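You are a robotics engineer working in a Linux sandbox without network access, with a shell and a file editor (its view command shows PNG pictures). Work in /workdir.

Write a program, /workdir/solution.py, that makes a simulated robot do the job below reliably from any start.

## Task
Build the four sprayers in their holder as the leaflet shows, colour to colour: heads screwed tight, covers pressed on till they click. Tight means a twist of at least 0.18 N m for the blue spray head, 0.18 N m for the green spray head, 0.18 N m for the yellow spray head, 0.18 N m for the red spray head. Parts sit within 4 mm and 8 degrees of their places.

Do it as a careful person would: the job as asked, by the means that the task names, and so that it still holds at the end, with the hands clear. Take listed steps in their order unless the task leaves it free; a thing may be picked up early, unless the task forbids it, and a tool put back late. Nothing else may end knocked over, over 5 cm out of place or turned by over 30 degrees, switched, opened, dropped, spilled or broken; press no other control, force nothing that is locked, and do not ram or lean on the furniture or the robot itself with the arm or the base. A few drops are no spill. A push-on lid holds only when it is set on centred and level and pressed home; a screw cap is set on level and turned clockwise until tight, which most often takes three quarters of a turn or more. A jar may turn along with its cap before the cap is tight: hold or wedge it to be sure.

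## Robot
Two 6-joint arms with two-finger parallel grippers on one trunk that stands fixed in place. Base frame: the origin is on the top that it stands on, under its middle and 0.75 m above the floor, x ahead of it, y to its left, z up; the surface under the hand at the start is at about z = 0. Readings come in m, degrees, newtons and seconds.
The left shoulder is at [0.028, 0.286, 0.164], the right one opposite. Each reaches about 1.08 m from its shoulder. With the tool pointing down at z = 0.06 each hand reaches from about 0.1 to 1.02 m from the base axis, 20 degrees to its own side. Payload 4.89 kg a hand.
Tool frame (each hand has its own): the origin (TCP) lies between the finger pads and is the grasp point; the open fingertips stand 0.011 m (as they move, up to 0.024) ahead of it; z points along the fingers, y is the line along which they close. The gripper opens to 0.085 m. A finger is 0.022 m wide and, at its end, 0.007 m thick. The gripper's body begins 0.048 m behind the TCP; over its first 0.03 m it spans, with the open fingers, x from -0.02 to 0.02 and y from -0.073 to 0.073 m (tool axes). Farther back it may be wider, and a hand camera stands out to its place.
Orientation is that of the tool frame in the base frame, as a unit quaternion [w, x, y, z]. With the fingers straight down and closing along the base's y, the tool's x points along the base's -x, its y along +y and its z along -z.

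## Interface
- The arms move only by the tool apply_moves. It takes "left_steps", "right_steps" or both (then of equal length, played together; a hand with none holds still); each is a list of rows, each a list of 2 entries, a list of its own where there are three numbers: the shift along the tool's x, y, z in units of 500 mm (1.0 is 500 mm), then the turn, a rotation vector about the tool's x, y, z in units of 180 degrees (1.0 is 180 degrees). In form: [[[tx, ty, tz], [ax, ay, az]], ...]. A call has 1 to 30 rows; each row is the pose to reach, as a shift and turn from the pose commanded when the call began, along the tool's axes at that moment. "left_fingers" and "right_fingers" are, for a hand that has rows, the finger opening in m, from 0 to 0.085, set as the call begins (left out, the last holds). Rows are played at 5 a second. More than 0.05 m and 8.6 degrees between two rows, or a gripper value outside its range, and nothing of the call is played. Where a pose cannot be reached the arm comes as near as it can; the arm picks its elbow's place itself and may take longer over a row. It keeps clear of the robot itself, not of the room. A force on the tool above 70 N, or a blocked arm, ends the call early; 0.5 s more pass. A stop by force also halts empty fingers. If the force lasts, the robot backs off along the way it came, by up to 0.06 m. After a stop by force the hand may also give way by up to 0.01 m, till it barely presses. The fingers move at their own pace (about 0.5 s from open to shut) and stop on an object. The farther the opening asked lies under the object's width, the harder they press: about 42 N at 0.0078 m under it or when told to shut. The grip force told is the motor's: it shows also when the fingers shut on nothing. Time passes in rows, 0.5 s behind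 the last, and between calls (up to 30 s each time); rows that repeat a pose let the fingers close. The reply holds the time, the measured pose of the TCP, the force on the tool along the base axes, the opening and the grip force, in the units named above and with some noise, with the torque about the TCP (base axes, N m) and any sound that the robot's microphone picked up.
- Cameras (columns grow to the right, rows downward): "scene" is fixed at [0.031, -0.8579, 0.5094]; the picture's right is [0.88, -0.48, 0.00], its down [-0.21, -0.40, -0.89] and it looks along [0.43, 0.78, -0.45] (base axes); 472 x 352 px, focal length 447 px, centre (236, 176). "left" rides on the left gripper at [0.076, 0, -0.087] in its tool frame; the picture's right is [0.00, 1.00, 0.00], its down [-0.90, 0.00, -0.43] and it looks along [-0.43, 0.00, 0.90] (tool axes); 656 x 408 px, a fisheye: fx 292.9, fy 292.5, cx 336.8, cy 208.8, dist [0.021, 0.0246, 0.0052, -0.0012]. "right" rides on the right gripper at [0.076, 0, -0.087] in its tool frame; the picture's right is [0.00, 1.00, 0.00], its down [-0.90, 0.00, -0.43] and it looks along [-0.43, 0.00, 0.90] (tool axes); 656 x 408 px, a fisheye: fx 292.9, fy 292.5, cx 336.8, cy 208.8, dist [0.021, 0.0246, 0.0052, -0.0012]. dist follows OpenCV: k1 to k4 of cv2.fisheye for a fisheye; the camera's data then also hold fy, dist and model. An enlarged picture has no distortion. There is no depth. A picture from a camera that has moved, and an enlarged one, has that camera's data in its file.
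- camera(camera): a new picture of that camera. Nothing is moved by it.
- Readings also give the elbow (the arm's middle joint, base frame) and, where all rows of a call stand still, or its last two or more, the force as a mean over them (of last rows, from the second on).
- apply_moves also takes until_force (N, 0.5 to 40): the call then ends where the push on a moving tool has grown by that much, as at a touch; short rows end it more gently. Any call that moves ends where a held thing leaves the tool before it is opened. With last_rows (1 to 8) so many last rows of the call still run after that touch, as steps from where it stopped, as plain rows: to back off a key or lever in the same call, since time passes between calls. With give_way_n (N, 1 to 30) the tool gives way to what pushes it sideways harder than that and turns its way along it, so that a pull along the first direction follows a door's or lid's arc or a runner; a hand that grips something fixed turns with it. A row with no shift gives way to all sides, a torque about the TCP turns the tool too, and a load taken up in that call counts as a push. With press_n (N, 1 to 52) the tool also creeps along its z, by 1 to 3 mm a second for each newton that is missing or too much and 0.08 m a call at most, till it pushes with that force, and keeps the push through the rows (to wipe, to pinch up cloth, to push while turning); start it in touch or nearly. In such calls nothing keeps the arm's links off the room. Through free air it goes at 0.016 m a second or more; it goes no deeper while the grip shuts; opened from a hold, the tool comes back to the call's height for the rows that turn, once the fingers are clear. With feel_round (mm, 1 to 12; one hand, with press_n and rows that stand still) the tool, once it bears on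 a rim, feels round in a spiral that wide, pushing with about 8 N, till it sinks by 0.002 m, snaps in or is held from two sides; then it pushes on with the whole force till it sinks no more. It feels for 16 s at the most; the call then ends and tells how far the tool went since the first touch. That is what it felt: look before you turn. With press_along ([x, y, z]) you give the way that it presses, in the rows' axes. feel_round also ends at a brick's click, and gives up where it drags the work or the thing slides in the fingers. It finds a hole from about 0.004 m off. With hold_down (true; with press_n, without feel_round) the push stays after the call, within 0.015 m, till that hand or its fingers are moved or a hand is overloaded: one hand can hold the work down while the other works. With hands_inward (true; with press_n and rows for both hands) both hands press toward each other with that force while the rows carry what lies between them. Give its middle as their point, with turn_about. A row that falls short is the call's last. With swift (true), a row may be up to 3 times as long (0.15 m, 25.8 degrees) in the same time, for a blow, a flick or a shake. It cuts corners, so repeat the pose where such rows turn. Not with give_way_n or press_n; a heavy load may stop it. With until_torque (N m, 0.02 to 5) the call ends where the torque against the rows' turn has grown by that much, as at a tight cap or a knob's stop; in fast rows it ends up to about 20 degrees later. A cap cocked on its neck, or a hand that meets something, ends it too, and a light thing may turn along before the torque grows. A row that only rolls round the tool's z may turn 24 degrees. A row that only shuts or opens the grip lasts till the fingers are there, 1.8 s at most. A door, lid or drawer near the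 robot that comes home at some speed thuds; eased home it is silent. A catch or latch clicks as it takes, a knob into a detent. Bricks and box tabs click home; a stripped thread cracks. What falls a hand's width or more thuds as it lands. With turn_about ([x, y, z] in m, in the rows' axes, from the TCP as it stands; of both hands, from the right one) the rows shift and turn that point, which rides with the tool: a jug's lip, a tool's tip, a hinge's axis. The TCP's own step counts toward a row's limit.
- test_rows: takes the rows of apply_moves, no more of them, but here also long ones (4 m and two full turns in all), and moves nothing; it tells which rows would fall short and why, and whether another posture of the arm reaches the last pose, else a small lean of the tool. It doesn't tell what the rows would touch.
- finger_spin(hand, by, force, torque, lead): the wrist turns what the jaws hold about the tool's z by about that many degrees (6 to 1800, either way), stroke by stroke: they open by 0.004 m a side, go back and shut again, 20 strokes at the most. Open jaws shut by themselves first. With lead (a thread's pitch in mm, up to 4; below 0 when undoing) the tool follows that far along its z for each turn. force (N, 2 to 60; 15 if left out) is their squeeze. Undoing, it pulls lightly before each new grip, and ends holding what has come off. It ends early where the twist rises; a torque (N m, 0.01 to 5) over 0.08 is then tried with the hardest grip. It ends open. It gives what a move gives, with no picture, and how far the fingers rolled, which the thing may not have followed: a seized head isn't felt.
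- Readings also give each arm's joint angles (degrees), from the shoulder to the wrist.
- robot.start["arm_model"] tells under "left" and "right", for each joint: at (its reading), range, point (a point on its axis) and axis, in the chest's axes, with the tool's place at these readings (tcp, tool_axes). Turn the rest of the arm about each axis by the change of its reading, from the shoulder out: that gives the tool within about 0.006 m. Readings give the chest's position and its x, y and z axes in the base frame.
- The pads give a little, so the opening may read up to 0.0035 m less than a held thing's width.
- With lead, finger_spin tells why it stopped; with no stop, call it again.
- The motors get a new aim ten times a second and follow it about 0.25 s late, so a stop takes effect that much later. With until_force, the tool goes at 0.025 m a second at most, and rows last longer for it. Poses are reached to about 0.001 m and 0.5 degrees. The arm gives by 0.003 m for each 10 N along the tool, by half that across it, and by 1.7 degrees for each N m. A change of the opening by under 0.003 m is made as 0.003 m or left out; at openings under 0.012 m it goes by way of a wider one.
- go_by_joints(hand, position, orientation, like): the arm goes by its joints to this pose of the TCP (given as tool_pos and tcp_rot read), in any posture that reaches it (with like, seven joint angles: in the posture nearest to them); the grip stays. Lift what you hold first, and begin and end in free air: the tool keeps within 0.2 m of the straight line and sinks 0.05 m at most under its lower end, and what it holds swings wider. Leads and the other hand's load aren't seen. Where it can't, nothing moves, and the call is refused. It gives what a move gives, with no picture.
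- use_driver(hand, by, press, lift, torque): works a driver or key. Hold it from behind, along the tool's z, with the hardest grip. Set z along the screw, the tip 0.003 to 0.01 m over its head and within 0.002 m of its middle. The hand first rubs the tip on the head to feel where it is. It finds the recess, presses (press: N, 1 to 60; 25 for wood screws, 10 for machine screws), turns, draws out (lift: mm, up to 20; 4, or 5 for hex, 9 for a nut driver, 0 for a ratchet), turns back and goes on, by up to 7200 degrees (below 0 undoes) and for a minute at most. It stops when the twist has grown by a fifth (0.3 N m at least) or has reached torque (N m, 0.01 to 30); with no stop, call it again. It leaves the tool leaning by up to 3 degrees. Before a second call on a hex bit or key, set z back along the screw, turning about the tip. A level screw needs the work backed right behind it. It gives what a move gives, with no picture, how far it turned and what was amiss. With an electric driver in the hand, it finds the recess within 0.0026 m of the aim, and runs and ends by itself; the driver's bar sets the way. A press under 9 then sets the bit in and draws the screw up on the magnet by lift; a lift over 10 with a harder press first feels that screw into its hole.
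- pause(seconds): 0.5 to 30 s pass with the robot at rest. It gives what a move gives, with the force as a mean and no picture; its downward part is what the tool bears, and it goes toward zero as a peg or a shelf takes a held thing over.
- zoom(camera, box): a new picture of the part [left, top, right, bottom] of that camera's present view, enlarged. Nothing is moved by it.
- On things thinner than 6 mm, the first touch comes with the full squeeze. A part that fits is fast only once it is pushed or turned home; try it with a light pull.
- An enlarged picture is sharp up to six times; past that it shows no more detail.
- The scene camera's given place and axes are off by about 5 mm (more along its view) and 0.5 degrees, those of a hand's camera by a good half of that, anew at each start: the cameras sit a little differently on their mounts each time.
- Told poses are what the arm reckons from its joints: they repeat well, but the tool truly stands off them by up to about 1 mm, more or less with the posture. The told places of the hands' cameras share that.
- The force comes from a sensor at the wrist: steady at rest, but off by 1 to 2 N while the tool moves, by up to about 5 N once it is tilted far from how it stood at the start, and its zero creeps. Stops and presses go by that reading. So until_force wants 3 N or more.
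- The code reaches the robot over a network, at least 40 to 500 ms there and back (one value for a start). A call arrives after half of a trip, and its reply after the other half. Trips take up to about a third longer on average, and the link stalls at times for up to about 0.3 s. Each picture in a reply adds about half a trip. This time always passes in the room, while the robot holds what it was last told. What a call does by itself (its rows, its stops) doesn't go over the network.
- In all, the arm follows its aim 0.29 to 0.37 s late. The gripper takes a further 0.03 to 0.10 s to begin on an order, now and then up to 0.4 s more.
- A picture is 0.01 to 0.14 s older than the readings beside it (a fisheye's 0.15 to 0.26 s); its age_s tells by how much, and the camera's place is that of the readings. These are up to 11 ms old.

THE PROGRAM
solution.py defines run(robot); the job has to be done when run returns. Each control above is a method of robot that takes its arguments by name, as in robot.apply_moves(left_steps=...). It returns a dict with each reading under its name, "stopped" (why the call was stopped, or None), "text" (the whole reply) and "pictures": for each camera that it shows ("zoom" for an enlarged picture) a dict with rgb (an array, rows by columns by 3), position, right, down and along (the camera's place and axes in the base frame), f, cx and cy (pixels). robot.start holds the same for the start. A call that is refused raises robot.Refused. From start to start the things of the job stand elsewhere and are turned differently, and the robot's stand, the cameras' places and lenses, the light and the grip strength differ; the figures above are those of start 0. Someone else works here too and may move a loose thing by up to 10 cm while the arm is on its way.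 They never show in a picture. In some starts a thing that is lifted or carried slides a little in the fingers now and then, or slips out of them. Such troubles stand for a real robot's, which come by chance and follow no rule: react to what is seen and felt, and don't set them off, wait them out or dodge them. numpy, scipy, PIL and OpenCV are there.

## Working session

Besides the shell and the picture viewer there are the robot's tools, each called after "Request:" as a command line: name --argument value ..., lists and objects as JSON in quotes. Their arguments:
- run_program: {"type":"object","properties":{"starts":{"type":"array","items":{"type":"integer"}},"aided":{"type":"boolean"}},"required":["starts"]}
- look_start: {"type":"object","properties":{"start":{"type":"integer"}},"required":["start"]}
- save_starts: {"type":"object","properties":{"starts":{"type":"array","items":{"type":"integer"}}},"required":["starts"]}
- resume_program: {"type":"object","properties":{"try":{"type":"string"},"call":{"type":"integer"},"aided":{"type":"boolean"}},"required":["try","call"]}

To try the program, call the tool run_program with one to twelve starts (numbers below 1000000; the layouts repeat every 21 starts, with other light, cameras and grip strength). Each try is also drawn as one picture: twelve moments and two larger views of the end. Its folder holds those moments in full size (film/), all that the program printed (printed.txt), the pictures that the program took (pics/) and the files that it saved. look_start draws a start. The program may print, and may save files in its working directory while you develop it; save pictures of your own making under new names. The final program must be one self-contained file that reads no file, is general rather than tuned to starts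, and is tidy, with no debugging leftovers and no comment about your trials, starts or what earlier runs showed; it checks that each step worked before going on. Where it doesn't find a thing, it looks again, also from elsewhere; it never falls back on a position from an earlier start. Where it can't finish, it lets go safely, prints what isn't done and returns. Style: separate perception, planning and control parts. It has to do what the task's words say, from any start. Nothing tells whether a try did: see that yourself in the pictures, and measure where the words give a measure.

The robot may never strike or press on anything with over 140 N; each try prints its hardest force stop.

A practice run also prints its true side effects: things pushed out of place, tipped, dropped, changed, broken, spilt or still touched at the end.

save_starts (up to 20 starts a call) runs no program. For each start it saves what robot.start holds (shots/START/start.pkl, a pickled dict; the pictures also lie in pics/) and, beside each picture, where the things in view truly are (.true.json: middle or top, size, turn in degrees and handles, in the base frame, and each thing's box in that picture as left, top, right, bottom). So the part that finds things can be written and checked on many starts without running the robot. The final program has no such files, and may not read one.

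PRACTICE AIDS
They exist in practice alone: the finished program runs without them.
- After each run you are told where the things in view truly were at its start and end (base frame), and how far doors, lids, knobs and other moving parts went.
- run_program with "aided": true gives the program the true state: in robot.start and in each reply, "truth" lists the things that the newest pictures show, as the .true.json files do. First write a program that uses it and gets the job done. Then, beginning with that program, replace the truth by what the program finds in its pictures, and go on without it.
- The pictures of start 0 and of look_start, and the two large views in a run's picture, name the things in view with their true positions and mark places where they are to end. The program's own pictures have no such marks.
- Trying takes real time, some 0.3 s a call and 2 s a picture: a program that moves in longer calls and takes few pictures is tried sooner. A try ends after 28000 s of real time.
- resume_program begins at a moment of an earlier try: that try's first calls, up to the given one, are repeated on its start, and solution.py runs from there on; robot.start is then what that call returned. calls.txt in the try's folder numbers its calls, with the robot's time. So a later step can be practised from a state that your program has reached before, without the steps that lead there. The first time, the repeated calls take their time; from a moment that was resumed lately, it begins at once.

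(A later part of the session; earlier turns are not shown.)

View /workdir/tmp/a.png

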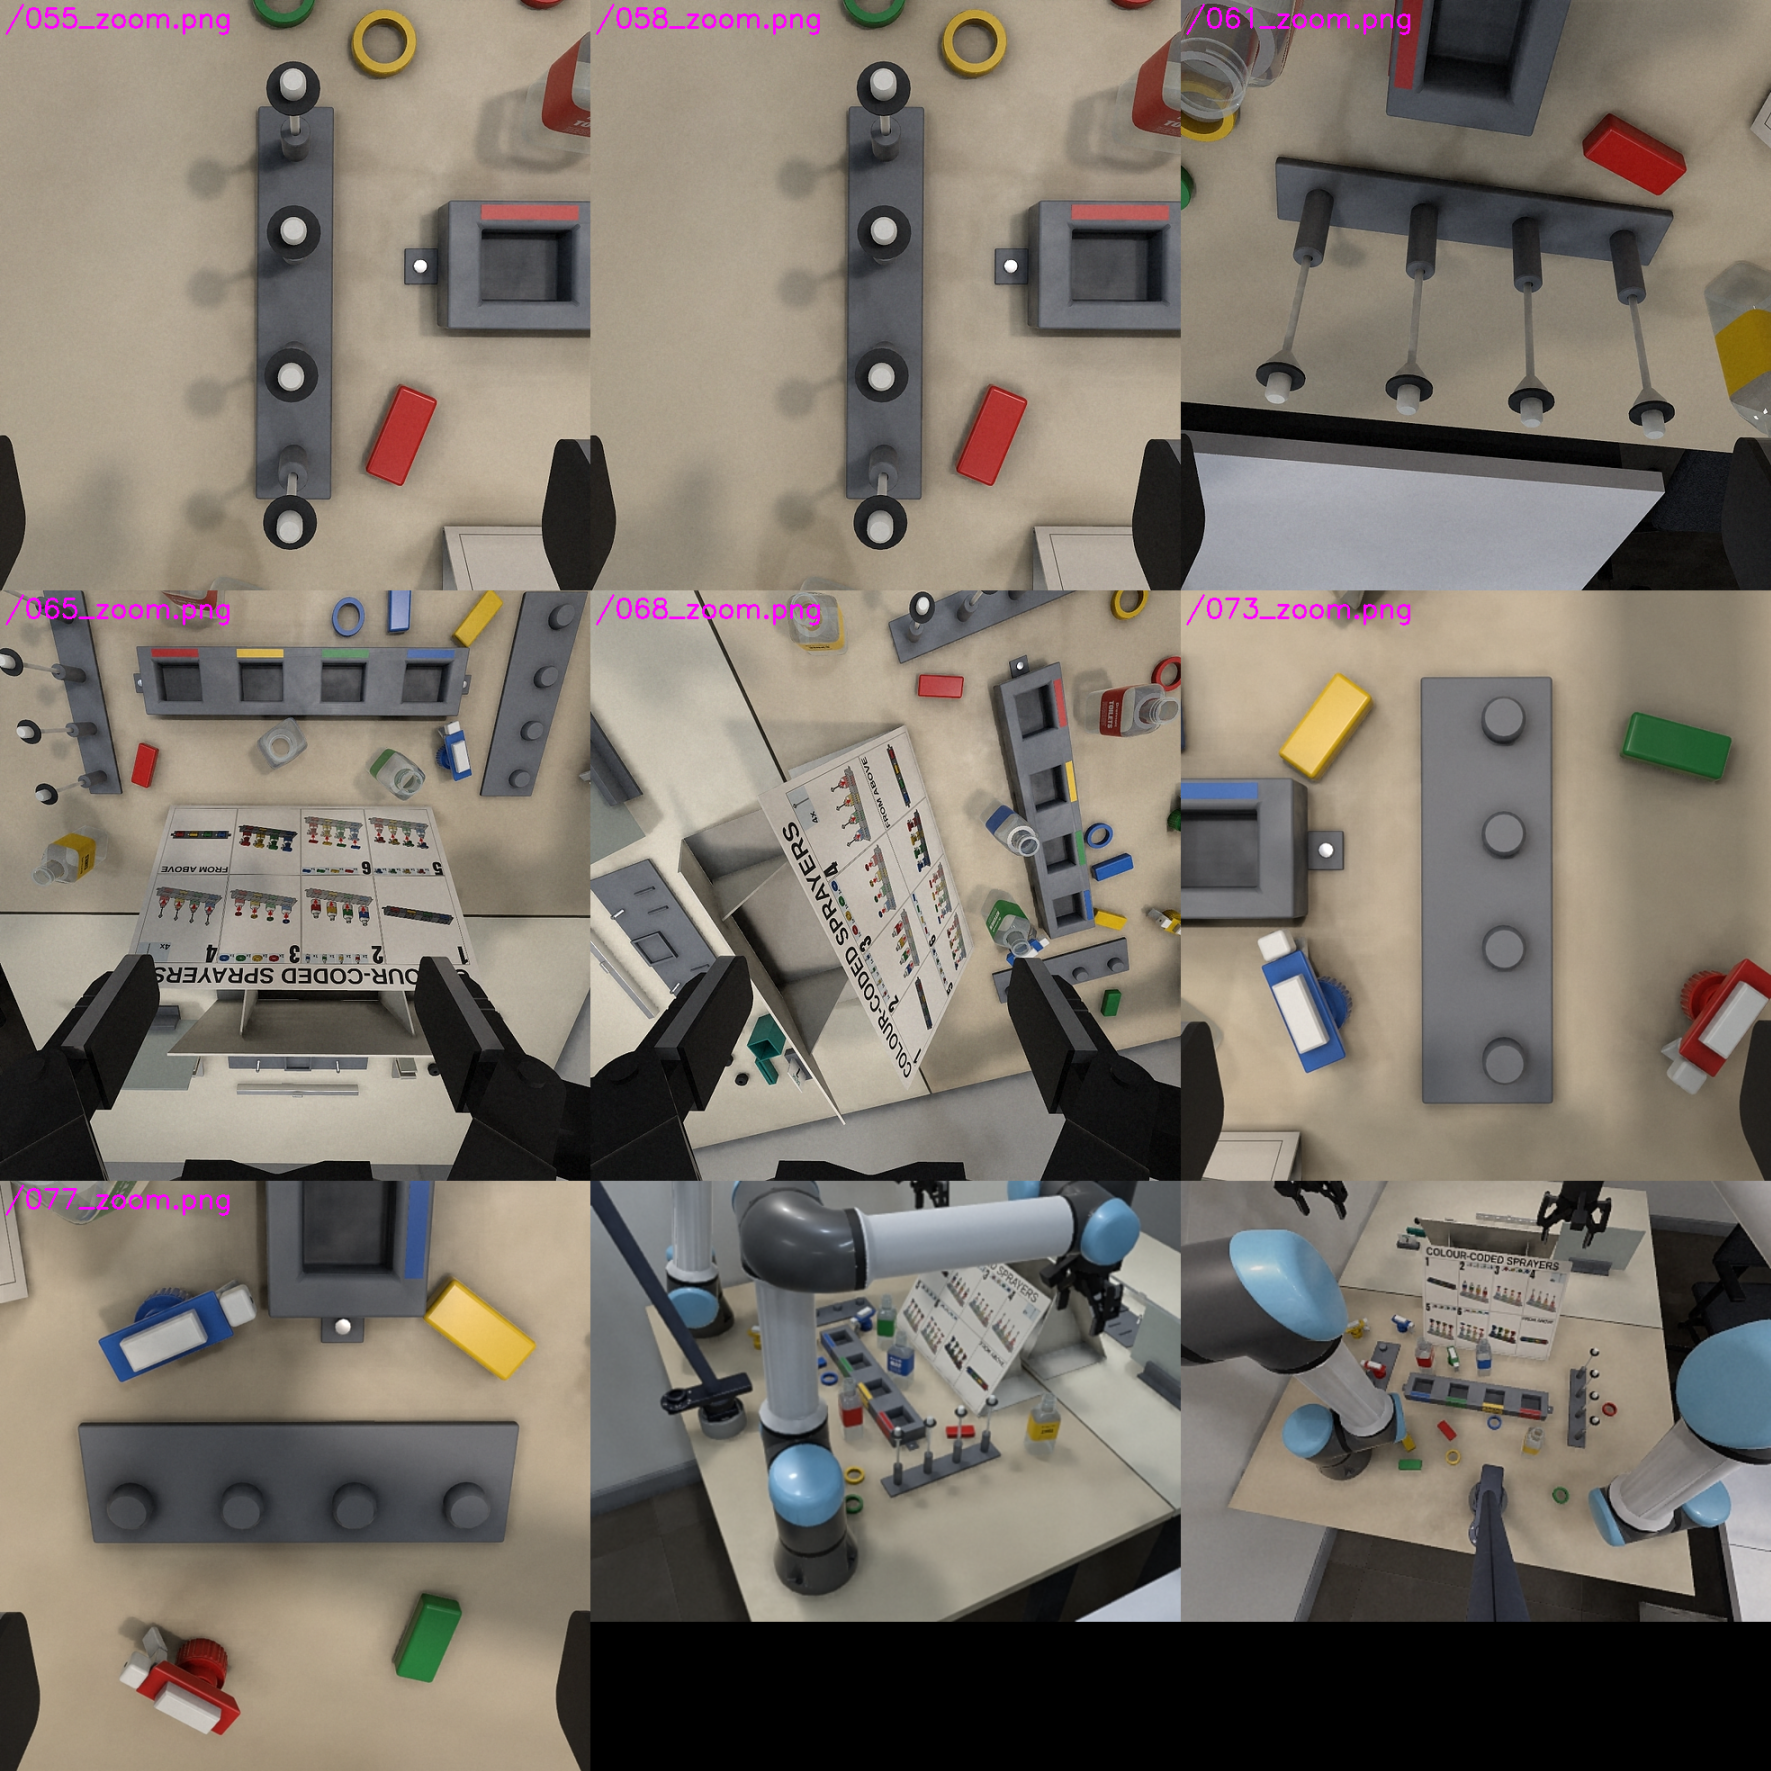

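```bash
cd /workdir; ls; ls src exp runs shots; wc -l src/*.py; cat src/a_geometry.py src/b_shapes.py
```

```text
dev.py
exp
kin0.py
m_holder.py
pics
runs
shots
solution.py
src
start0
t.py
tmp
tools.py
exp:
e1.py
e10.py
e2.py
e3.py
e4.py
e5.py
e6.py
e7.py
e8.py
e9.py
lib0.py
lib1.py

runs:
002_start1
003_start9
004_start9
005_start17
006_start15
006_start18
006_start4
007_start18
008_start18
009_start18
010_start18
011_start18
012_start18
013_start18
014_start18
015_start18
016_start18
017_start18

shots:
0
1
10
11
12
13
14
15
16
17
18
19
2
3
4
5
6
7
8
9

src:
a_geometry.py
b_shapes.py
d_vision.py
   79 src/a_geometry.py
  113 src/b_shapes.py
  188 src/d_vision.py
  380 total
"""Builds four colour-coded sprayers in their holder.

The file has four parts: models (what the things and the robot look like),
perception (what the pictures show), planning (where the arms may go) and
control (what the arms do). Lengths are in metres, angles in degrees unless a
name says otherwise, and a pose is a 4 x 4 matrix in the robot's base frame.
"""
import itertools
from functools import lru_cache

import cv2
import numpy as np
from scipy.spatial import ConvexHull
from scipy.spatial.transform import Rotation

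cv2.setNumThreads(1)

MM = 0.001
X, Y, Z = np.eye(3)


def unit(v):
    return v / np.maximum(np.linalg.norm(v, axis=-1, keepdims=True), 1e-12)


def shift(x=0.0, y=0.0, z=0.0):
    pose = np.eye(4)
    pose[:3, 3] = x, y, z
    return pose


def turn(axis, degrees):
    pose = np.eye(4)
    pose[:3, :3] = Rotation.from_rotvec(np.asarray(axis, float) * degrees, degrees=True).as_matrix()
    return pose


def inverse(pose):
    back = np.eye(4)
    back[:3, :3] = pose[:3, :3].T
    back[:3, 3] = -pose[:3, :3].T @ pose[:3, 3]
    return back


def carry(pose, points):
    return np.asarray(points) @ pose[:3, :3].T + pose[:3, 3]


def rotation_vector(pose):
    return Rotation.from_matrix(pose[:3, :3]).as_rotvec(degrees=True)


def angle_between(a, b):
    return float(np.degrees(np.arccos(np.clip(unit(a) @ unit(b), -1, 1))))


def heading(pose):
    return float(np.degrees(np.arctan2(pose[1, 0], pose[0, 0])))


def wrapped(degrees, period=360):
    return (degrees + period / 2) % period - period / 2


def nudged(pose, step):
    """The pose after a shift (step[:3]) and a turn in radians (step[3:]) in its own axes."""
    return pose @ shift(*step[:3]) @ turn(step[3:], np.degrees(1))


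def between(a, b, share):
    """The pose a share of the way along the straight move from a to b."""
    step = inverse(a) @ b
    return a @ shift(*step[:3, 3] * share) @ turn(rotation_vector(step), share)


def separation(a, b):
    """Distance and angle between two poses."""
    step = inverse(a) @ b
    return float(np.linalg.norm(step[:3, 3])), float(np.linalg.norm(rotation_vector(step)))


# ======================================================================
# Models
# ======================================================================

COLOURS = ("blue", "green", "yellow", "red")
OWN, WHITE, BLACK, GREY, CLEAR = "own colour", "white", "black", "grey", "clear"


def slab(x, y, z, bevel=0.0):
    """Corner points of a box with the given extents in mm and bevelled edges."""
    low, high = np.array([x, y, z], float).T
    signs = np.array(list(itertools.product((-1, 1), repeat=3)))
    inner = (low + high) / 2 + signs * ((high - low) / 2 - bevel)
    return np.concatenate([inner + signs * axis * bevel for axis in (X, Y, Z)]) * MM


def spindle(*profile, at=(0, 0), sides=32):
    """Points of a round body from (radius, height) pairs in mm."""
    a = np.linspace(0, 2 * np.pi, sides, endpoint=False)
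    return np.concatenate([np.c_[at[0] + r * np.cos(a), at[1] + r * np.sin(a), np.full(sides, z)]
                           for r, z in profile]) * MM


def rounded(length, width, radius, z):
    """Points of an upright prism with rounded corners, in mm."""
    a = np.radians([90 * k + step for k in range(4) for step in np.linspace(0, 90, 6)])
    centres = np.repeat([[1, 1], [-1, 1], [-1, -1], [1, -1]], 6, axis=0) * [length / 2 - radius, width / 2 - radius]
    outline = centres + radius * np.c_[np.cos(a), np.sin(a)]
    return np.concatenate([np.c_[outline, np.full(len(a), height)] for height in z]) * MM


class Hull:
    """The planes and edges of the convex hull of some points."""

    def __init__(self, points):
        hull = ConvexHull(points)
        self.corners = points[hull.vertices]
        self.planes = np.unique(hull.equations.round(6), axis=0)
        edges = [(*np.delete(hull.simplices[face], k), face, other)
                 for face, others in enumerate(hull.neighbors) for k, other in enumerate(others)
                 if face < other and hull.equations[face, :3] @ hull.equations[other, :3] < 0.99999]
        start, end, face, other = np.array(edges).T
        self.edges = points[start], points[end], hull.equations[face, :3], hull.equations[other, :3]

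    def span(self, origin, rays):
        """Where rays enter and leave the hull, and the plane through which they enter."""
        rate = rays @ self.planes[:, :3].T
        rate[np.abs(rate) < 1e-12] = 1e-12
        reach = -(self.planes[:, :3] @ origin + self.planes[:, 3]) / rate
        entries = np.where(rate < 0, reach, -np.inf)
        return entries.max(1), np.where(rate > 0, reach, np.inf).min(1), entries.argmax(1)


class Solid:
    """A convex body of one tone. It may have a convex hole, or be a sleeve without top and bottom."""

    def __init__(self, points, tone, hole=None, sleeve=False, corner=0.0):
        self.hull, self.tone, self.sleeve = Hull(points), tone, sleeve
        self.hole = None if hole is None else Hull(hole)
        low, high = points.min(0), points.max(0)
        self.centre, self.half = (low + high) / 2, (high - low) / 2
        self.corner = min(corner * MM, *self.half[:2])

    def edges(self):
        start, end, one, other = self.hull.edges
        if self.sleeve:
            one, other = (np.where(np.abs(n[:, 2:]) > 0.9, 0, n) for n in (one, other))
        if self.hole is None:
            return start, end, one, other
        a, b, *normals = self.hole.edges
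        rim = (np.abs(a[:, 2] - b[:, 2]) < 1e-6) & (np.abs(a[:, 2] - self.centre[2]) > self.half[2] - 1e-5)
        normals = [np.where(np.abs(n[:, 2:]) > 0.9, n, -n) for n in normals]
        return tuple(np.concatenate([outer, inner[rim]]) for outer, inner in zip((start, end, one, other), (a, b, *normals)))

    def depth(self, origin, rays):
        enter, leave, plane = self.hull.span(origin, rays)
        if self.hole is not None:
            hole_in, hole_out, _ = self.hole.span(origin, rays)
            enter = np.where((hole_in < enter + 1e-5) & (enter < hole_out), hole_out + 1e-5, enter)
        hit = (enter < leave) & (enter > 0)
        if self.sleeve:
            hit &= np.abs(self.hull.planes[plane, 2]) < 0.9
        return np.where(hit, enter, np.inf)


class Shape:
    """A thing made of solids, with sample points along all its edges."""

    def __init__(self, *solids, spacing=1.5 * MM):
        self.solids = solids
        self.opaque = [solid for solid in solids if solid.tone != CLEAR]
        self.corners = np.concatenate([solid.hull.corners for solid in solids])
        self.centre = (self.corners.min(0) + self.corners.max(0)) / 2
        self.radius = np.linalg.norm(self.corners - self.centre, axis=1).max()
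        self.tones = np.array([solid.tone for solid in self.opaque] + [""])
        samples = []
        for index, solid in enumerate(self.opaque):
            start, end, one, other = solid.edges()
            length = np.linalg.norm(end - start, axis=1)
            count = np.maximum(1, np.round(length / spacing)).astype(int)
            edge = np.repeat(np.arange(len(count)), count)
            share = np.concatenate([(np.arange(n) + 0.5) / n for n in count])[:, None]
            samples.append((start[edge] + share * (end - start)[edge], unit(end - start)[edge], one[edge],
                            other[edge], (length / count)[edge], np.full(len(edge), index)))
        self.points, self.tangents, self.one, self.other, self.lengths, self.owners = map(np.concatenate, zip(*samples))

    def cast(self, origin, rays):
        """Depth of the first hit along each ray and the index of the solid that is hit (-1 for none)."""
        depths = np.array([solid.depth(origin, rays) for solid in self.opaque])
        depth = depths.min(0)
        return depth, np.where(np.isfinite(depth), depths.argmin(0), -1)
```

```bash
cd /workdir; cat src/d_vision.py; cat dev.py; cat tools.py
```

```text
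# ======================================================================
# Perception
# ======================================================================

TABLE_TINT = np.array([0.10, 0.02, -0.12])
TONE_RAMPS = {"red": (0.20, 0.40), "green": (0.04, 0.20), "blue": (0.12, 0.30), "yellow": (0.30, 0.60),
              BLACK: (0.7, 1.3), GREY: (0.25, 0.55)}


def log_colour(rgb):
    return np.log(np.asarray(rgb, np.float32) + 12)


class Lens:
    """What is learnt about one hand camera: its true place on the mount and how it shows the table."""

    def __init__(self):
        self.correction = np.eye(4)
        self.table = None


class View:
    """One picture with its camera."""

    def __init__(self, picture, lens, blockers=()):
        self.lens, self.blockers = lens, blockers
        self.rgb = np.asarray(picture["rgb"], np.uint8)
        self.focal = np.array([picture["f"], picture.get("fy", picture["f"])])
        self.middle = np.array([picture["cx"], picture["cy"]])
        self.distortion = picture["dist"] if picture.get("model") == "fisheye" else None
        self.told = shift(*picture["position"])
        self.told[:3, :3] = Rotation.from_matrix(np.array([picture[k] for k in ("right", "down", "along")]).T).as_matrix()
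        self.maps = {}

    @property
    def pose(self):
        return self.told @ self.lens.correction

    def project(self, points):
        """Pixels at which points of the base frame show."""
        local = carry(inverse(self.pose), points)
        across, depth = local[..., :2], local[..., 2:]
        if self.distortion is None:
            return self.middle + self.focal * across / np.maximum(depth, 1e-4)
        radius = np.maximum(np.linalg.norm(across, axis=-1, keepdims=True), 1e-9)
        theta = np.arctan2(radius, depth)
        bent = theta * np.polyval([*self.distortion[::-1], 1], theta ** 2)
        return self.middle + self.focal * across * bent / radius

    def rays(self, pixels):
        """Directions in the base frame along which pixels look."""
        across = (np.asarray(pixels, float) - self.middle) / self.focal
        depth = np.ones_like(across[..., :1])
        if self.distortion is not None:
            bent = theta = np.maximum(np.linalg.norm(across, axis=-1, keepdims=True), 1e-9)
            for _ in range(6):
                theta = bent / np.polyval([*self.distortion[::-1], 1], theta ** 2)
            across, depth = across * np.sin(theta) / bent, np.cos(theta)
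        return unit(np.concatenate([across, depth], -1)) @ self.pose[:3, :3].T

    def on_level(self, pixels, height):
        """Points at the given height that pixels show."""
        rays, origin = self.rays(pixels), self.pose[:3, 3]
        return origin + rays * (height - origin[2]) / np.minimum(rays[..., 2:], -1e-3)

    def shows(self, pixels, margin=3):
        size = np.array(self.rgb.shape[1::-1])
        return np.all((pixels >= margin) & (pixels < size - 1 - margin), axis=-1)

    def strength(self, tone):
        """How strongly each pixel has a tone, judged against the table's colour."""
        if tone not in self.maps:
            relative = log_colour(cv2.GaussianBlur(self.rgb, (0, 0), 0.6)) - self.lens.table
            r, g, b = np.moveaxis(relative + TABLE_TINT, -1, 0)
            if tone == "red":
                value = r - g - 0.4 * np.maximum(g - b, 0)
            elif tone == "green":
                value = g - np.maximum(r, b)
            elif tone == "blue":
                value = b - np.maximum(r, g)
            elif tone == "yellow":
                value = np.minimum(r, g) - b - 1.5 * np.maximum(np.abs(r - g - 0.15) - 0.17, 0)
            elif tone == BLACK:
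                value = -relative.max(-1)
            else:
                value = np.minimum(b - r + 0.22, 0.3) * 2 - relative[..., 1] * 0.3
            self.maps[tone] = value.astype(np.float32)
        return self.maps[tone]

    def sample(self, tone, pixels):
        pixels = pixels.astype(np.float32)
        return cv2.remap(self.strength(tone), pixels[..., 0], pixels[..., 1], cv2.INTER_LINEAR,
                         borderMode=cv2.BORDER_REPLICATE)


def membership(tone, strength):
    low, high = TONE_RAMPS[tone]
    return np.clip((strength - low) / (high - low), 0, 1)


class Outline:
    """The borders of a tone that a shape at a pose should show in a view."""

    def __init__(self, view, shape, pose, tone, others=(), most=220):
        self.view, self.tone = view, tone
        eye = carry(inverse(pose), view.pose[:3, 3])
        sight = shape.points - eye
        facing = [np.einsum("ij,ij->i", normal, sight) < 0 for normal in (shape.one, shape.other)]
        index = np.flatnonzero(facing[0] != facing[1])
        index = index[view.shows(view.project(carry(pose, shape.points[index])), 5)]
        if len(index) > most:
            run = np.cumsum(shape.lengths[index])
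            index = index[np.unique(np.searchsorted(run, np.linspace(0, run[-1], most + 2)[1:-1]))]
        sight = sight[index]
        distance = np.linalg.norm(sight, axis=1)
        side = unit(np.cross(shape.tangents[index], sight))
        wanted = np.isin(shape.tones, (tone, OWN) if tone in COLOURS else (tone,))
        ends = [shape.cast(eye, unit(sight + sign * 0.5 * MM * side)) for sign in (-1, 1)]
        (depth_a, solid_a), (depth_b, solid_b) = ends
        own = shape.owners[index]
        keep = (wanted[solid_a] != wanted[solid_b]) & ((solid_a == own) | (solid_b == own))
        keep &= np.minimum(depth_a, depth_b) > distance - 6 * MM
        side *= np.where(wanted[solid_a], 1, -1)[:, None]
        for other, other_pose in (*view.blockers, *others):
            keep[keep] = ~self._hidden(other, inverse(other_pose) @ pose, eye, shape.points[index][keep], side[keep])
        self.points, self.outward, self.distance = shape.points[index][keep], side[keep], distance[keep]
        self.tangents = shape.tangents[index][keep]

    @staticmethod
    def _hidden(other, relative, eye, points, side):
        eye = carry(relative, eye)
        hidden = np.zeros(len(points), bool)
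        for offset in (-MM, MM):
            sight = carry(relative, points + offset * side) - eye
            near = np.linalg.norm(np.cross(other.centre - eye, unit(sight)), axis=1) < other.radius
            if near.any():
                hidden[near] |= other.cast(eye, unit(sight[near]))[0] < np.linalg.norm(sight[near], axis=1) + MM
        return hidden

    def match(self, pose, reach):
        """Looks across each border, up to reach, for the step in the picture. Sets found, target and normal."""
        view = self.view
        pixels = view.project(carry(pose, self.points))
        along = unit(view.project(carry(pose, self.points + 0.1 * MM * self.tangents)) - pixels)
        outward = view.project(carry(pose, self.points + 0.1 * MM * self.outward)) - pixels
        self.normal = along[:, ::-1] * [1, -1]
        rate = np.einsum("ij,ij->i", self.normal, outward) / (0.1 * MM)
        self.normal *= np.where(rate < 0, -1, 1)[:, None]
        self.scale = np.maximum(np.abs(rate), 1.0)
        self.found, self.target = np.zeros(len(pixels), bool), pixels
        if not len(pixels):
            return self
        span = int(np.clip(reach * np.median(self.scale), 3, 90))
        offsets = np.arange(-span - 4, span + 5)
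        line = pixels[:, None] + offsets[:, None] * self.normal[:, None]
        profile = sum(view.sample(self.tone, line + k * along[:, None]) for k in (-1, 0, 1)) / 3
        member = membership(self.tone, profile)
        count = 2 * span + 1
        step = sum(member[:, 4 - k:4 - k + count] - member[:, 4 + k:4 + k + count] for k in (1, 2, 3)) / 3
        best = (step * (1 - 0.5 * np.abs(offsets[4:-4]) / span)).argmax(1)
        rows = np.arange(len(best))
        window = profile[rows[:, None], best[:, None] + np.arange(9)]
        inner, outer = window[:, :3].max(1, keepdims=True), window[:, 7:].mean(1, keepdims=True)
        inner = np.minimum(inner, outer + 0.9)
        share = np.clip((window - outer) / np.maximum(inner - outer, 1e-3), 0, 1)
        share[:, :2] = 1
        place = offsets[best] + np.clip(2 * share - 0.5, 0, 1).sum(1) - 0.5
        self.target = pixels + place[:, None] * self.normal
        self.found = (step[rows, best] > 0.3) & view.shows(self.target)
        return self

    def errors(self, pose):
        """How far each matched step lies outside its border, in m."""
        pixels = self.view.project(carry(pose, self.points))
        return np.einsum("ij,ij->i", self.normal, self.target - pixels) / self.scale

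    def slopes(self, pose):
        """How the borders move outward with a step of the pose (see nudged)."""
        pixels = self.view.project(carry(pose, self.points))
        moved = self.view.project(carry(pose, self.points + 1e-5 * np.eye(3)[:, None])) - pixels
        linear = np.einsum("kij,ij->ik", moved, self.normal) / (1e-5 * self.scale[:, None])
        return np.c_[linear, np.cross(self.points, linear)]


def tukey(errors, width):
    return np.clip(1 - (errors / width) ** 2, 0, 1) ** 2
import glob,os,json,pickle,sys,time
for _f in sorted(glob.glob('/workdir/src/*.py')): exec(compile(open(_f).read(),_f,'exec'))
from tools import montage,loadpic,P,plane_view
np.set_printoptions(precision=4,suppress=True,linewidth=200)
def table_of(rgb):
    l=log_colour(rgb).reshape(-1,3);d=l[:,0]-l[:,2];k=(l[:,1]>np.percentile(l[:,1],45))&(d<0.6)
    k&=d>np.percentile(d[k],40)
    return np.median(l[k],0)
def draw(view,outs,pose,scale=1,im=None):
    im=cv2.resize(view.rgb,None,fx=scale,fy=scale,interpolation=cv2.INTER_CUBIC) if im is None else im
    for o in outs:
        px=view.project(carry(pose,o.points))
        for p,t,f in zip(px,o.target,o.found):
            c=lambda a:tuple(((a+0.5)*scale*16-8).astype(int).tolist())
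            cv2.circle(im,c(p),16,(255,0,255) if f else (255,255,255),-1,cv2.LINE_AA,4)
            if f: cv2.line(im,c(p),c(t),(0,255,255),1,cv2.LINE_AA,4)
    return im
def pv(v,o,u,w,ur,vr,res,**k):
    p=dict(rgb=v.rgb,position=v.pose[:3,3],right=v.pose[:3,0],down=v.pose[:3,1],along=v.pose[:3,2],f=v.focal[0],cx=v.middle[0],cy=v.middle[1])
    return plane_view(p,o,u,w,ur,vr,res,**k)
import pickle, json, numpy as np, cv2, glob, os
def start(i): return pickle.load(open(f'/workdir/shots/{i}/start.pkl','rb'))
def montage(ims, cols, path, scale=1.0):
    h=max(i.shape[0] for i in ims); w=max(i.shape[1] for i in ims)
    rows=(len(ims)+cols-1)//cols
    M=np.zeros((rows*h,cols*w,3),np.uint8)
    for k,i in enumerate(ims):
        M[(k//cols)*h:(k//cols)*h+i.shape[0],(k%cols)*w:(k%cols)*w+i.shape[1]]=i
    if scale!=1: M=cv2.resize(M,None,fx=scale,fy=scale,interpolation=cv2.INTER_AREA if scale<1 else cv2.INTER_CUBIC)
    cv2.imwrite(path,M[:,:,::-1])
def project(p,X):
    X=np.asarray(X,float)-p['position']
    x=X@p['right'];y=X@p['down'];z=X@p['along']
    if p.get('model')=='fisheye':
        r=np.hypot(x,y);th=np.arctan2(r,z);k=p['dist'];t2=th*th
        s=th*(1+t2*(k[0]+t2*(k[1]+t2*(k[2]+t2*k[3]))))/np.maximum(r,1e-9)
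        return np.stack([p['cx']+p['f']*x*s,p['cy']+p['fy']*y*s],-1)
    z=np.maximum(z,1e-6)
    return np.stack([p['cx']+p['f']*x/z,p['cy']+p['f']*y/z],-1)
def ortho(p,xr,yr,z=0,res=0.002):
    xs=np.arange(xr[1],xr[0],-res);ys=np.arange(yr[1],yr[0],-res)
    X=np.stack(np.broadcast_arrays(xs[:,None],ys[None,:],z),-1)
    uv=project(p,X).astype(np.float32)
    return cv2.remap(p['rgb'],uv[...,0],uv[...,1],cv2.INTER_CUBIC)
def loadpic(path):
    p=json.load(open(path.replace('.png','.json')))
    p={k:(np.array(v) if isinstance(v,list) else v) for k,v in p.items()}
    p['rgb']=cv2.imread(path)[:,:,::-1].copy();return p
def plane_view(p,o,u,v,ur,vr,res,grid=0.01,lab=0.02):
    """picture on the plane o+a*u+b*v; a to the right, b upward"""
    a=np.arange(ur[0],ur[1],res);b=np.arange(vr[1],vr[0],-res)
    X=np.array(o)+a[None,:,None]*np.array(u)+b[:,None,None]*np.array(v)
    uv=project(p,X).astype(np.float32)
    im=cv2.remap(p['rgb'],uv[...,0],uv[...,1],cv2.INTER_CUBIC);ov=im.copy()
    for t in np.arange(np.ceil(ur[0]/grid)*grid,ur[1],grid):
        x=int(round((t-ur[0])/res));cv2.line(ov,(x,0),(x,im.shape[0]),(255,0,255),1)
    for t in np.arange(np.ceil(vr[0]/grid)*grid,vr[1],grid):
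        y=int(round((vr[1]-t)/res));cv2.line(ov,(0,y),(im.shape[1],y),(255,0,255),1)
    im=cv2.addWeighted(im,0.75,ov,0.25,0)
    for t in np.arange(np.ceil(ur[0]/lab)*lab,ur[1],lab): cv2.putText(im,'%d'%round(t*1000),(int((t-ur[0])/res),12),0,0.4,(255,0,255))
    for t in np.arange(np.ceil(vr[0]/lab)*lab,vr[1],lab): cv2.putText(im,'%d'%round(t*1000),(0,int((vr[1]-t)/res)),0,0.4,(255,0,255))
    return im
def P(run,n): return loadpic(glob.glob(f'/workdir/runs/{run}*/pics/{n:03d}_*.png')[0])
```

```bash
cd /workdir; cat exp/lib0.py; cat exp/lib1.py; cat m_holder.py
```

```text
import numpy as np, pickle, time
from scipy.spatial.transform import Rotation as Rot
np.set_printoptions(precision=4,suppress=True,linewidth=200)
DOWN=np.diag([-1.,1,-1])
def Rz(a): return Rot.from_euler('z',a,degrees=True).as_matrix()
def Rx(a): return Rot.from_euler('x',a,degrees=True).as_matrix()
def Ry(a): return Rot.from_euler('y',a,degrees=True).as_matrix()
def down(yaw=0,pitch=0): return Rz(yaw)@DOWN@Ry(pitch)
def q2R(q): return Rot.from_quat([q[1],q[2],q[3],q[0]]).as_matrix()
class Arm:
    def __init__(s,robot,name):
        s.r=robot;s.n=name;s.last=robot.start;s.sync()
    def pose(s): return np.array(s.last[s.n+'_tool_pos']),q2R(s.last[s.n+'_tcp_rot'])
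    def sync(s): s.p,s.R=s.pose()
    def get(s,k): return np.array(s.last[s.n+'_'+k])
    def go(s,p=None,R=None,fingers=None,step=0.045,astep=8,hold=0,verbose=True,**kw):
        p=s.p if p is None else np.array(p,float); R=s.R if R is None else R
        while True:
            d=s.R.T@(p-s.p); rv=Rot.from_matrix(s.R.T@R).as_rotvec(degrees=True)
            n=max(1,int(np.ceil(np.linalg.norm(d)/step)),int(np.ceil(np.linalg.norm(rv)/astep)))
            m=min(n,30-hold)
            rows=[[list(d*k/n/0.5),list(rv*k/n/180)] for k in range(1,m+1)]
            if m==n: rows+= [rows[-1]]*hold
            a={s.n+'_steps':rows}
            if fingers is not None: a[s.n+'_fingers']=fingers
            s.last=s.r.apply_moves(**a,**kw)
            if s.last['stopped'] or kw.get('press_n') or kw.get('give_way_n'):
                s.sync();break
            s.p=s.p+s.R@d*m/n; s.R=s.R@Rot.from_rotvec(rv*m/n,degrees=True).as_matrix()
            if m==n:break
        if verbose: s.say()
        return s.last
    def say(s,tag=''):
        p,R=s.pose()
        print(tag,s.n,'t',s.last['time_s'],'p',p,'err',(p-s.p)*1000,'rerr',Rot.from_matrix(R@s.R.T).as_rotvec(degrees=True).round(2),'F',s.get('force'),'T',s.get('ft_torque'),'w',s.get('gripper_width'),s.get('grasp_force'),'q',s.get('joint angles'),s.last['stopped'],[l for l in s.last['text'].split('\n') if not l.startswith(('left_','right_','chest','time_s'))],list(s.last.get('pictures',{})))
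    def view(s,pt,dist,yaw=0,pitch=0):
        R=down(yaw,pitch); cam=np.array(pt)-R@np.array([-0.43,0,0.903])*dist
        s.go(cam-R@np.array([0.076,0,-0.087]),R)
    def pic(s): return s.r.camera(camera=s.n)['pictures'][s.n]
    def zoom(s,u=336.8,v=208.8,k=4):
        w=656/k/2;h=408/k/2
        r=s.r.zoom(camera=s.n,box=[u-w,v-h,u+w,v+h]);z=r['pictures']['zoom']
        print('zoom',{a:b for a,b in z.items() if a!='rgb'},z['rgb'].shape)
        return z
def ik(side,p,R):
    M=np.array([1,1 if side=='right' else -1,1.]);p=p*M;z=R[:,2]*M;x=R[:,0]*M
    W=p-0.242*z-np.array([0.06,-0.42,0.164]);r=np.hypot(W[0],W[1]);q1=np.arctan2(W[1],W[0])-np.arcsin(0.134/r)
    er=np.array([np.cos(q1),np.sin(q1),0]);el=np.array([-np.sin(q1),np.cos(q1),0])
    q6=np.arccos(z@el);n=(z-np.cos(q6)*el)/np.sin(q6);a5=np.cross(n,el);W1=W-0.134*el-0.1*a5
    u,v=W1@er,W1[2];d=np.hypot(u,v);q4=np.arccos((d*d-0.425**2-0.392**2)/(2*0.425*0.392))
    q2=np.arctan2(u,v)-np.arctan2(0.392*np.sin(q4),0.425+0.392*np.cos(q4))
    q5=q2+q4+np.pi/2-np.arctan2(a5@er,a5[2]);q7=np.arctan2(x@np.cross(z,-a5),x@-a5)
    B=np.array([0.06,-0.42,0.164]);E2=B+0.425*(np.sin(q2)*er+np.cos(q2)*np.array([0,0,1]))+0.007*el
    return np.degrees([q1,q2,0,q4,q5,q6,q7]),E2*M,(B+W1+0.007*el)*M
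_go=Arm.go
def safe_go(s,p=None,R=None,**kw):
    p1=s.p if p is None else np.array(p,float);R1=s.R if R is None else R
    rv=Rot.from_matrix(s.R.T@R1).as_rotvec();q7=None
    for t in np.linspace(0.1,1,19):
        q,E,W=ik(s.n,s.p+t*(p1-s.p),s.R@Rot.from_rotvec(rv*t).as_matrix())
        if not np.isfinite(q).all() or E[1]>0.52 or W[1]>0.472 or q[0]<-35 or abs(q[6])>173 or q[3]>150 or (q7 is not None and abs(q[6]-q7)>90):
            raise RuntimeError(f'UNSAFE {s.n} {p1} {q} {E} {W}')
        q7=q[6]
    return _go(s,p1,R1,**kw)
Arm.go=safe_go
def look_zoom(s,pt,k=4):
    p,R=s.pose();c=p+R@np.array([0.076,0,-0.087]);d=R.T@(np.array(pt)-c)
    x=d[1];y=d@np.array([-0.903,0,-0.43]);z=d@np.array([-0.43,0,0.903]);r=np.hypot(x,y)+1e-9;th=np.arctan2(r,z);th*=1+0.021*th**2+0.0246*th**4
    try: return s.zoom(336.8+292.9*th*x/r,208.8+292.5*th*y/r,k)
    except Exception as e: print('zoomfail',e)
Arm.zoom_at=look_zoom
def zoom(s,u=336.8,v=208.8,k=4):
    w=656/k/2;h=408/k/2
    return s.r.zoom(camera=s.n,box=[u-w,v-h,u+w,v+h])['pictures']['zoom']
Arm.zoom=zoom
def say(s,tag=''):
    p,R=s.pose()
    print(tag,s.n[0],'t',s.last['time_s'],'p',p,'yaw %.1f'%np.degrees(np.arctan2(-R[0,1],R[1,1])),'F',s.get('force'),'T',s.get('ft_torque'),'w',s.get('gripper_width'),s.get('grasp_force'),'q7',s.get('joint angles')[6],s.last['stopped'],[l for l in s.last['text'].split('\n') if not l.startswith(('left_','right_','chest','time_s'))])
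Arm.say=say
def truth(rep,*words):
    for t in rep.get('truth',[]):
        if all(w in t['name'] for w in words): print('   TRUTH',{k:v for k,v in t.items() if k!='box'})
def up(a,z): a.go([a.p[0],a.p[1],z])
def say(s,tag=''):
    p,R=s.pose()
    print(tag,s.n[0],'t',s.last['time_s'],'p',p,'yaw %.1f'%np.degrees(np.arctan2(-R[0,1],R[1,1])),'F',s.get('force'),'T',s.get('ft_torque'),'w',s.get('gripper_width'),s.get('grasp_force'),'q7',s.get('joint angles')[6],(s.last['stopped'] or '')[:110],[l[:200] for l in s.last['text'].split('\n') if not l.startswith(('left','right','chest','time_s','stopped'))] or '')
Arm.say=say
from dev import *
from scipy.optimize import least_squares
lens=Lens()
ids=[3,5,6,8,9,10,13,14,15,17,18,19,22,23,24,26,27,28,31,32,33,35,36,37,40,41,42,44,45,46,49,50,51]
views=[View(P('007',n),lens) for n in ids];lens.table=table_of(views[1].rgb);print(np.exp(lens.table)-12)
def holder(a):
    pitch,L,y0,y1,top,H,W,LL=a
    s=[Solid(slab((-LL,LL),(-W,W),(0,H),0.5),GREY)]
    for k,c in enumerate(COLOURS):
        x=(k-1.5)*pitch
        s.append(Solid(slab((x-L/2,x+L/2),(y0,y1),(top-0.3,top)),c))
    return Shape(*s)
a=np.array([110,60,-37,-28,40.4,40,39,213.])
T=shift(0.347,-0.021,0)@turn(Z,-90)
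for it,reach in enumerate([8,6,4,2,1.5,1,1]):
    sh=holder(a)
    outs=[[Outline(v,sh,T,c).match(T,reach*MM) for c in COLOURS] for v in views]
    def pts(o,k,d):
        p=o.points.copy();x=(k-1.5)*a[0]*MM
        p[:,0]=(p[:,0]-x)*(a[1]+d[1])/a[1]+x+(k-1.5)*d[0]*MM
        m=(a[2]+a[3])/2*MM;p[:,1]=(p[:,1]-m)*(1+d[2]/(a[3]-a[2]))+m
        p[:,2]+=d[3]*MM;return p
    C0=lens.correction.copy()
    def res(x,per=False):
        lens.correction=nudged(C0,x[:6]*MM);Tt=nudged(T,np.r_[x[6:8],0,0,0,x[8]]*MM)
        r=[]
        for os_ in outs:
            rr=[]
            for k,o in enumerate(os_):
                px=o.view.project(carry(Tt,pts(o,k,x[9:])))
                rr.append((np.einsum('ij,ij->i',o.normal,o.target-px)/o.scale)[o.found]/MM)
            r.append(np.concatenate(rr))
        return r if per else np.concatenate(r)
    s=least_squares(res,np.zeros(13),loss='soft_l1',f_scale=reach/4,diff_step=None,x_scale='jac',jac=lambda x:np.array([(res(x+e*1e-2)-res(x-e*1e-2))/2e-2 for e in np.eye(13)]).T);x=s.x;r=res(x,True)
    T=nudged(T,np.r_[x[6:8],0,0,0,x[8]]*MM);a[0]+=x[9];a[1]+=x[10];a[2]-=x[11]/2;a[3]+=x[11]/2;a[4]+=x[12];a[5]=a[4]-0.4
    print(it,a,T[:3,3],heading(T),lens.correction[:3,3]/MM,rotation_vector(lens.correction),np.median(np.abs(s.fun)))
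for n,rr,os_ in zip(ids,r,outs):
    J=np.concatenate([o.slopes(T)[o.found] for o in os_])[:,:2];d=np.linalg.lstsq(J,rr,rcond=None)[0]
    print(n,len(rr),np.median(np.abs(rr)).round(3),d.round(2),np.median(np.abs(rr-J@d)).round(3))
pickle.dump((lens.correction,T),open('tmp/cal18.pkl','wb'))
ims=[]
for i in (1,4,13,31,25,10):
    v=views[i];o=Outline(v,sh,T,GREY).match(T,2*MM);ims.append(draw(v,outs[i]+[o],T))
montage(ims,3,'tmp/a.png')
```

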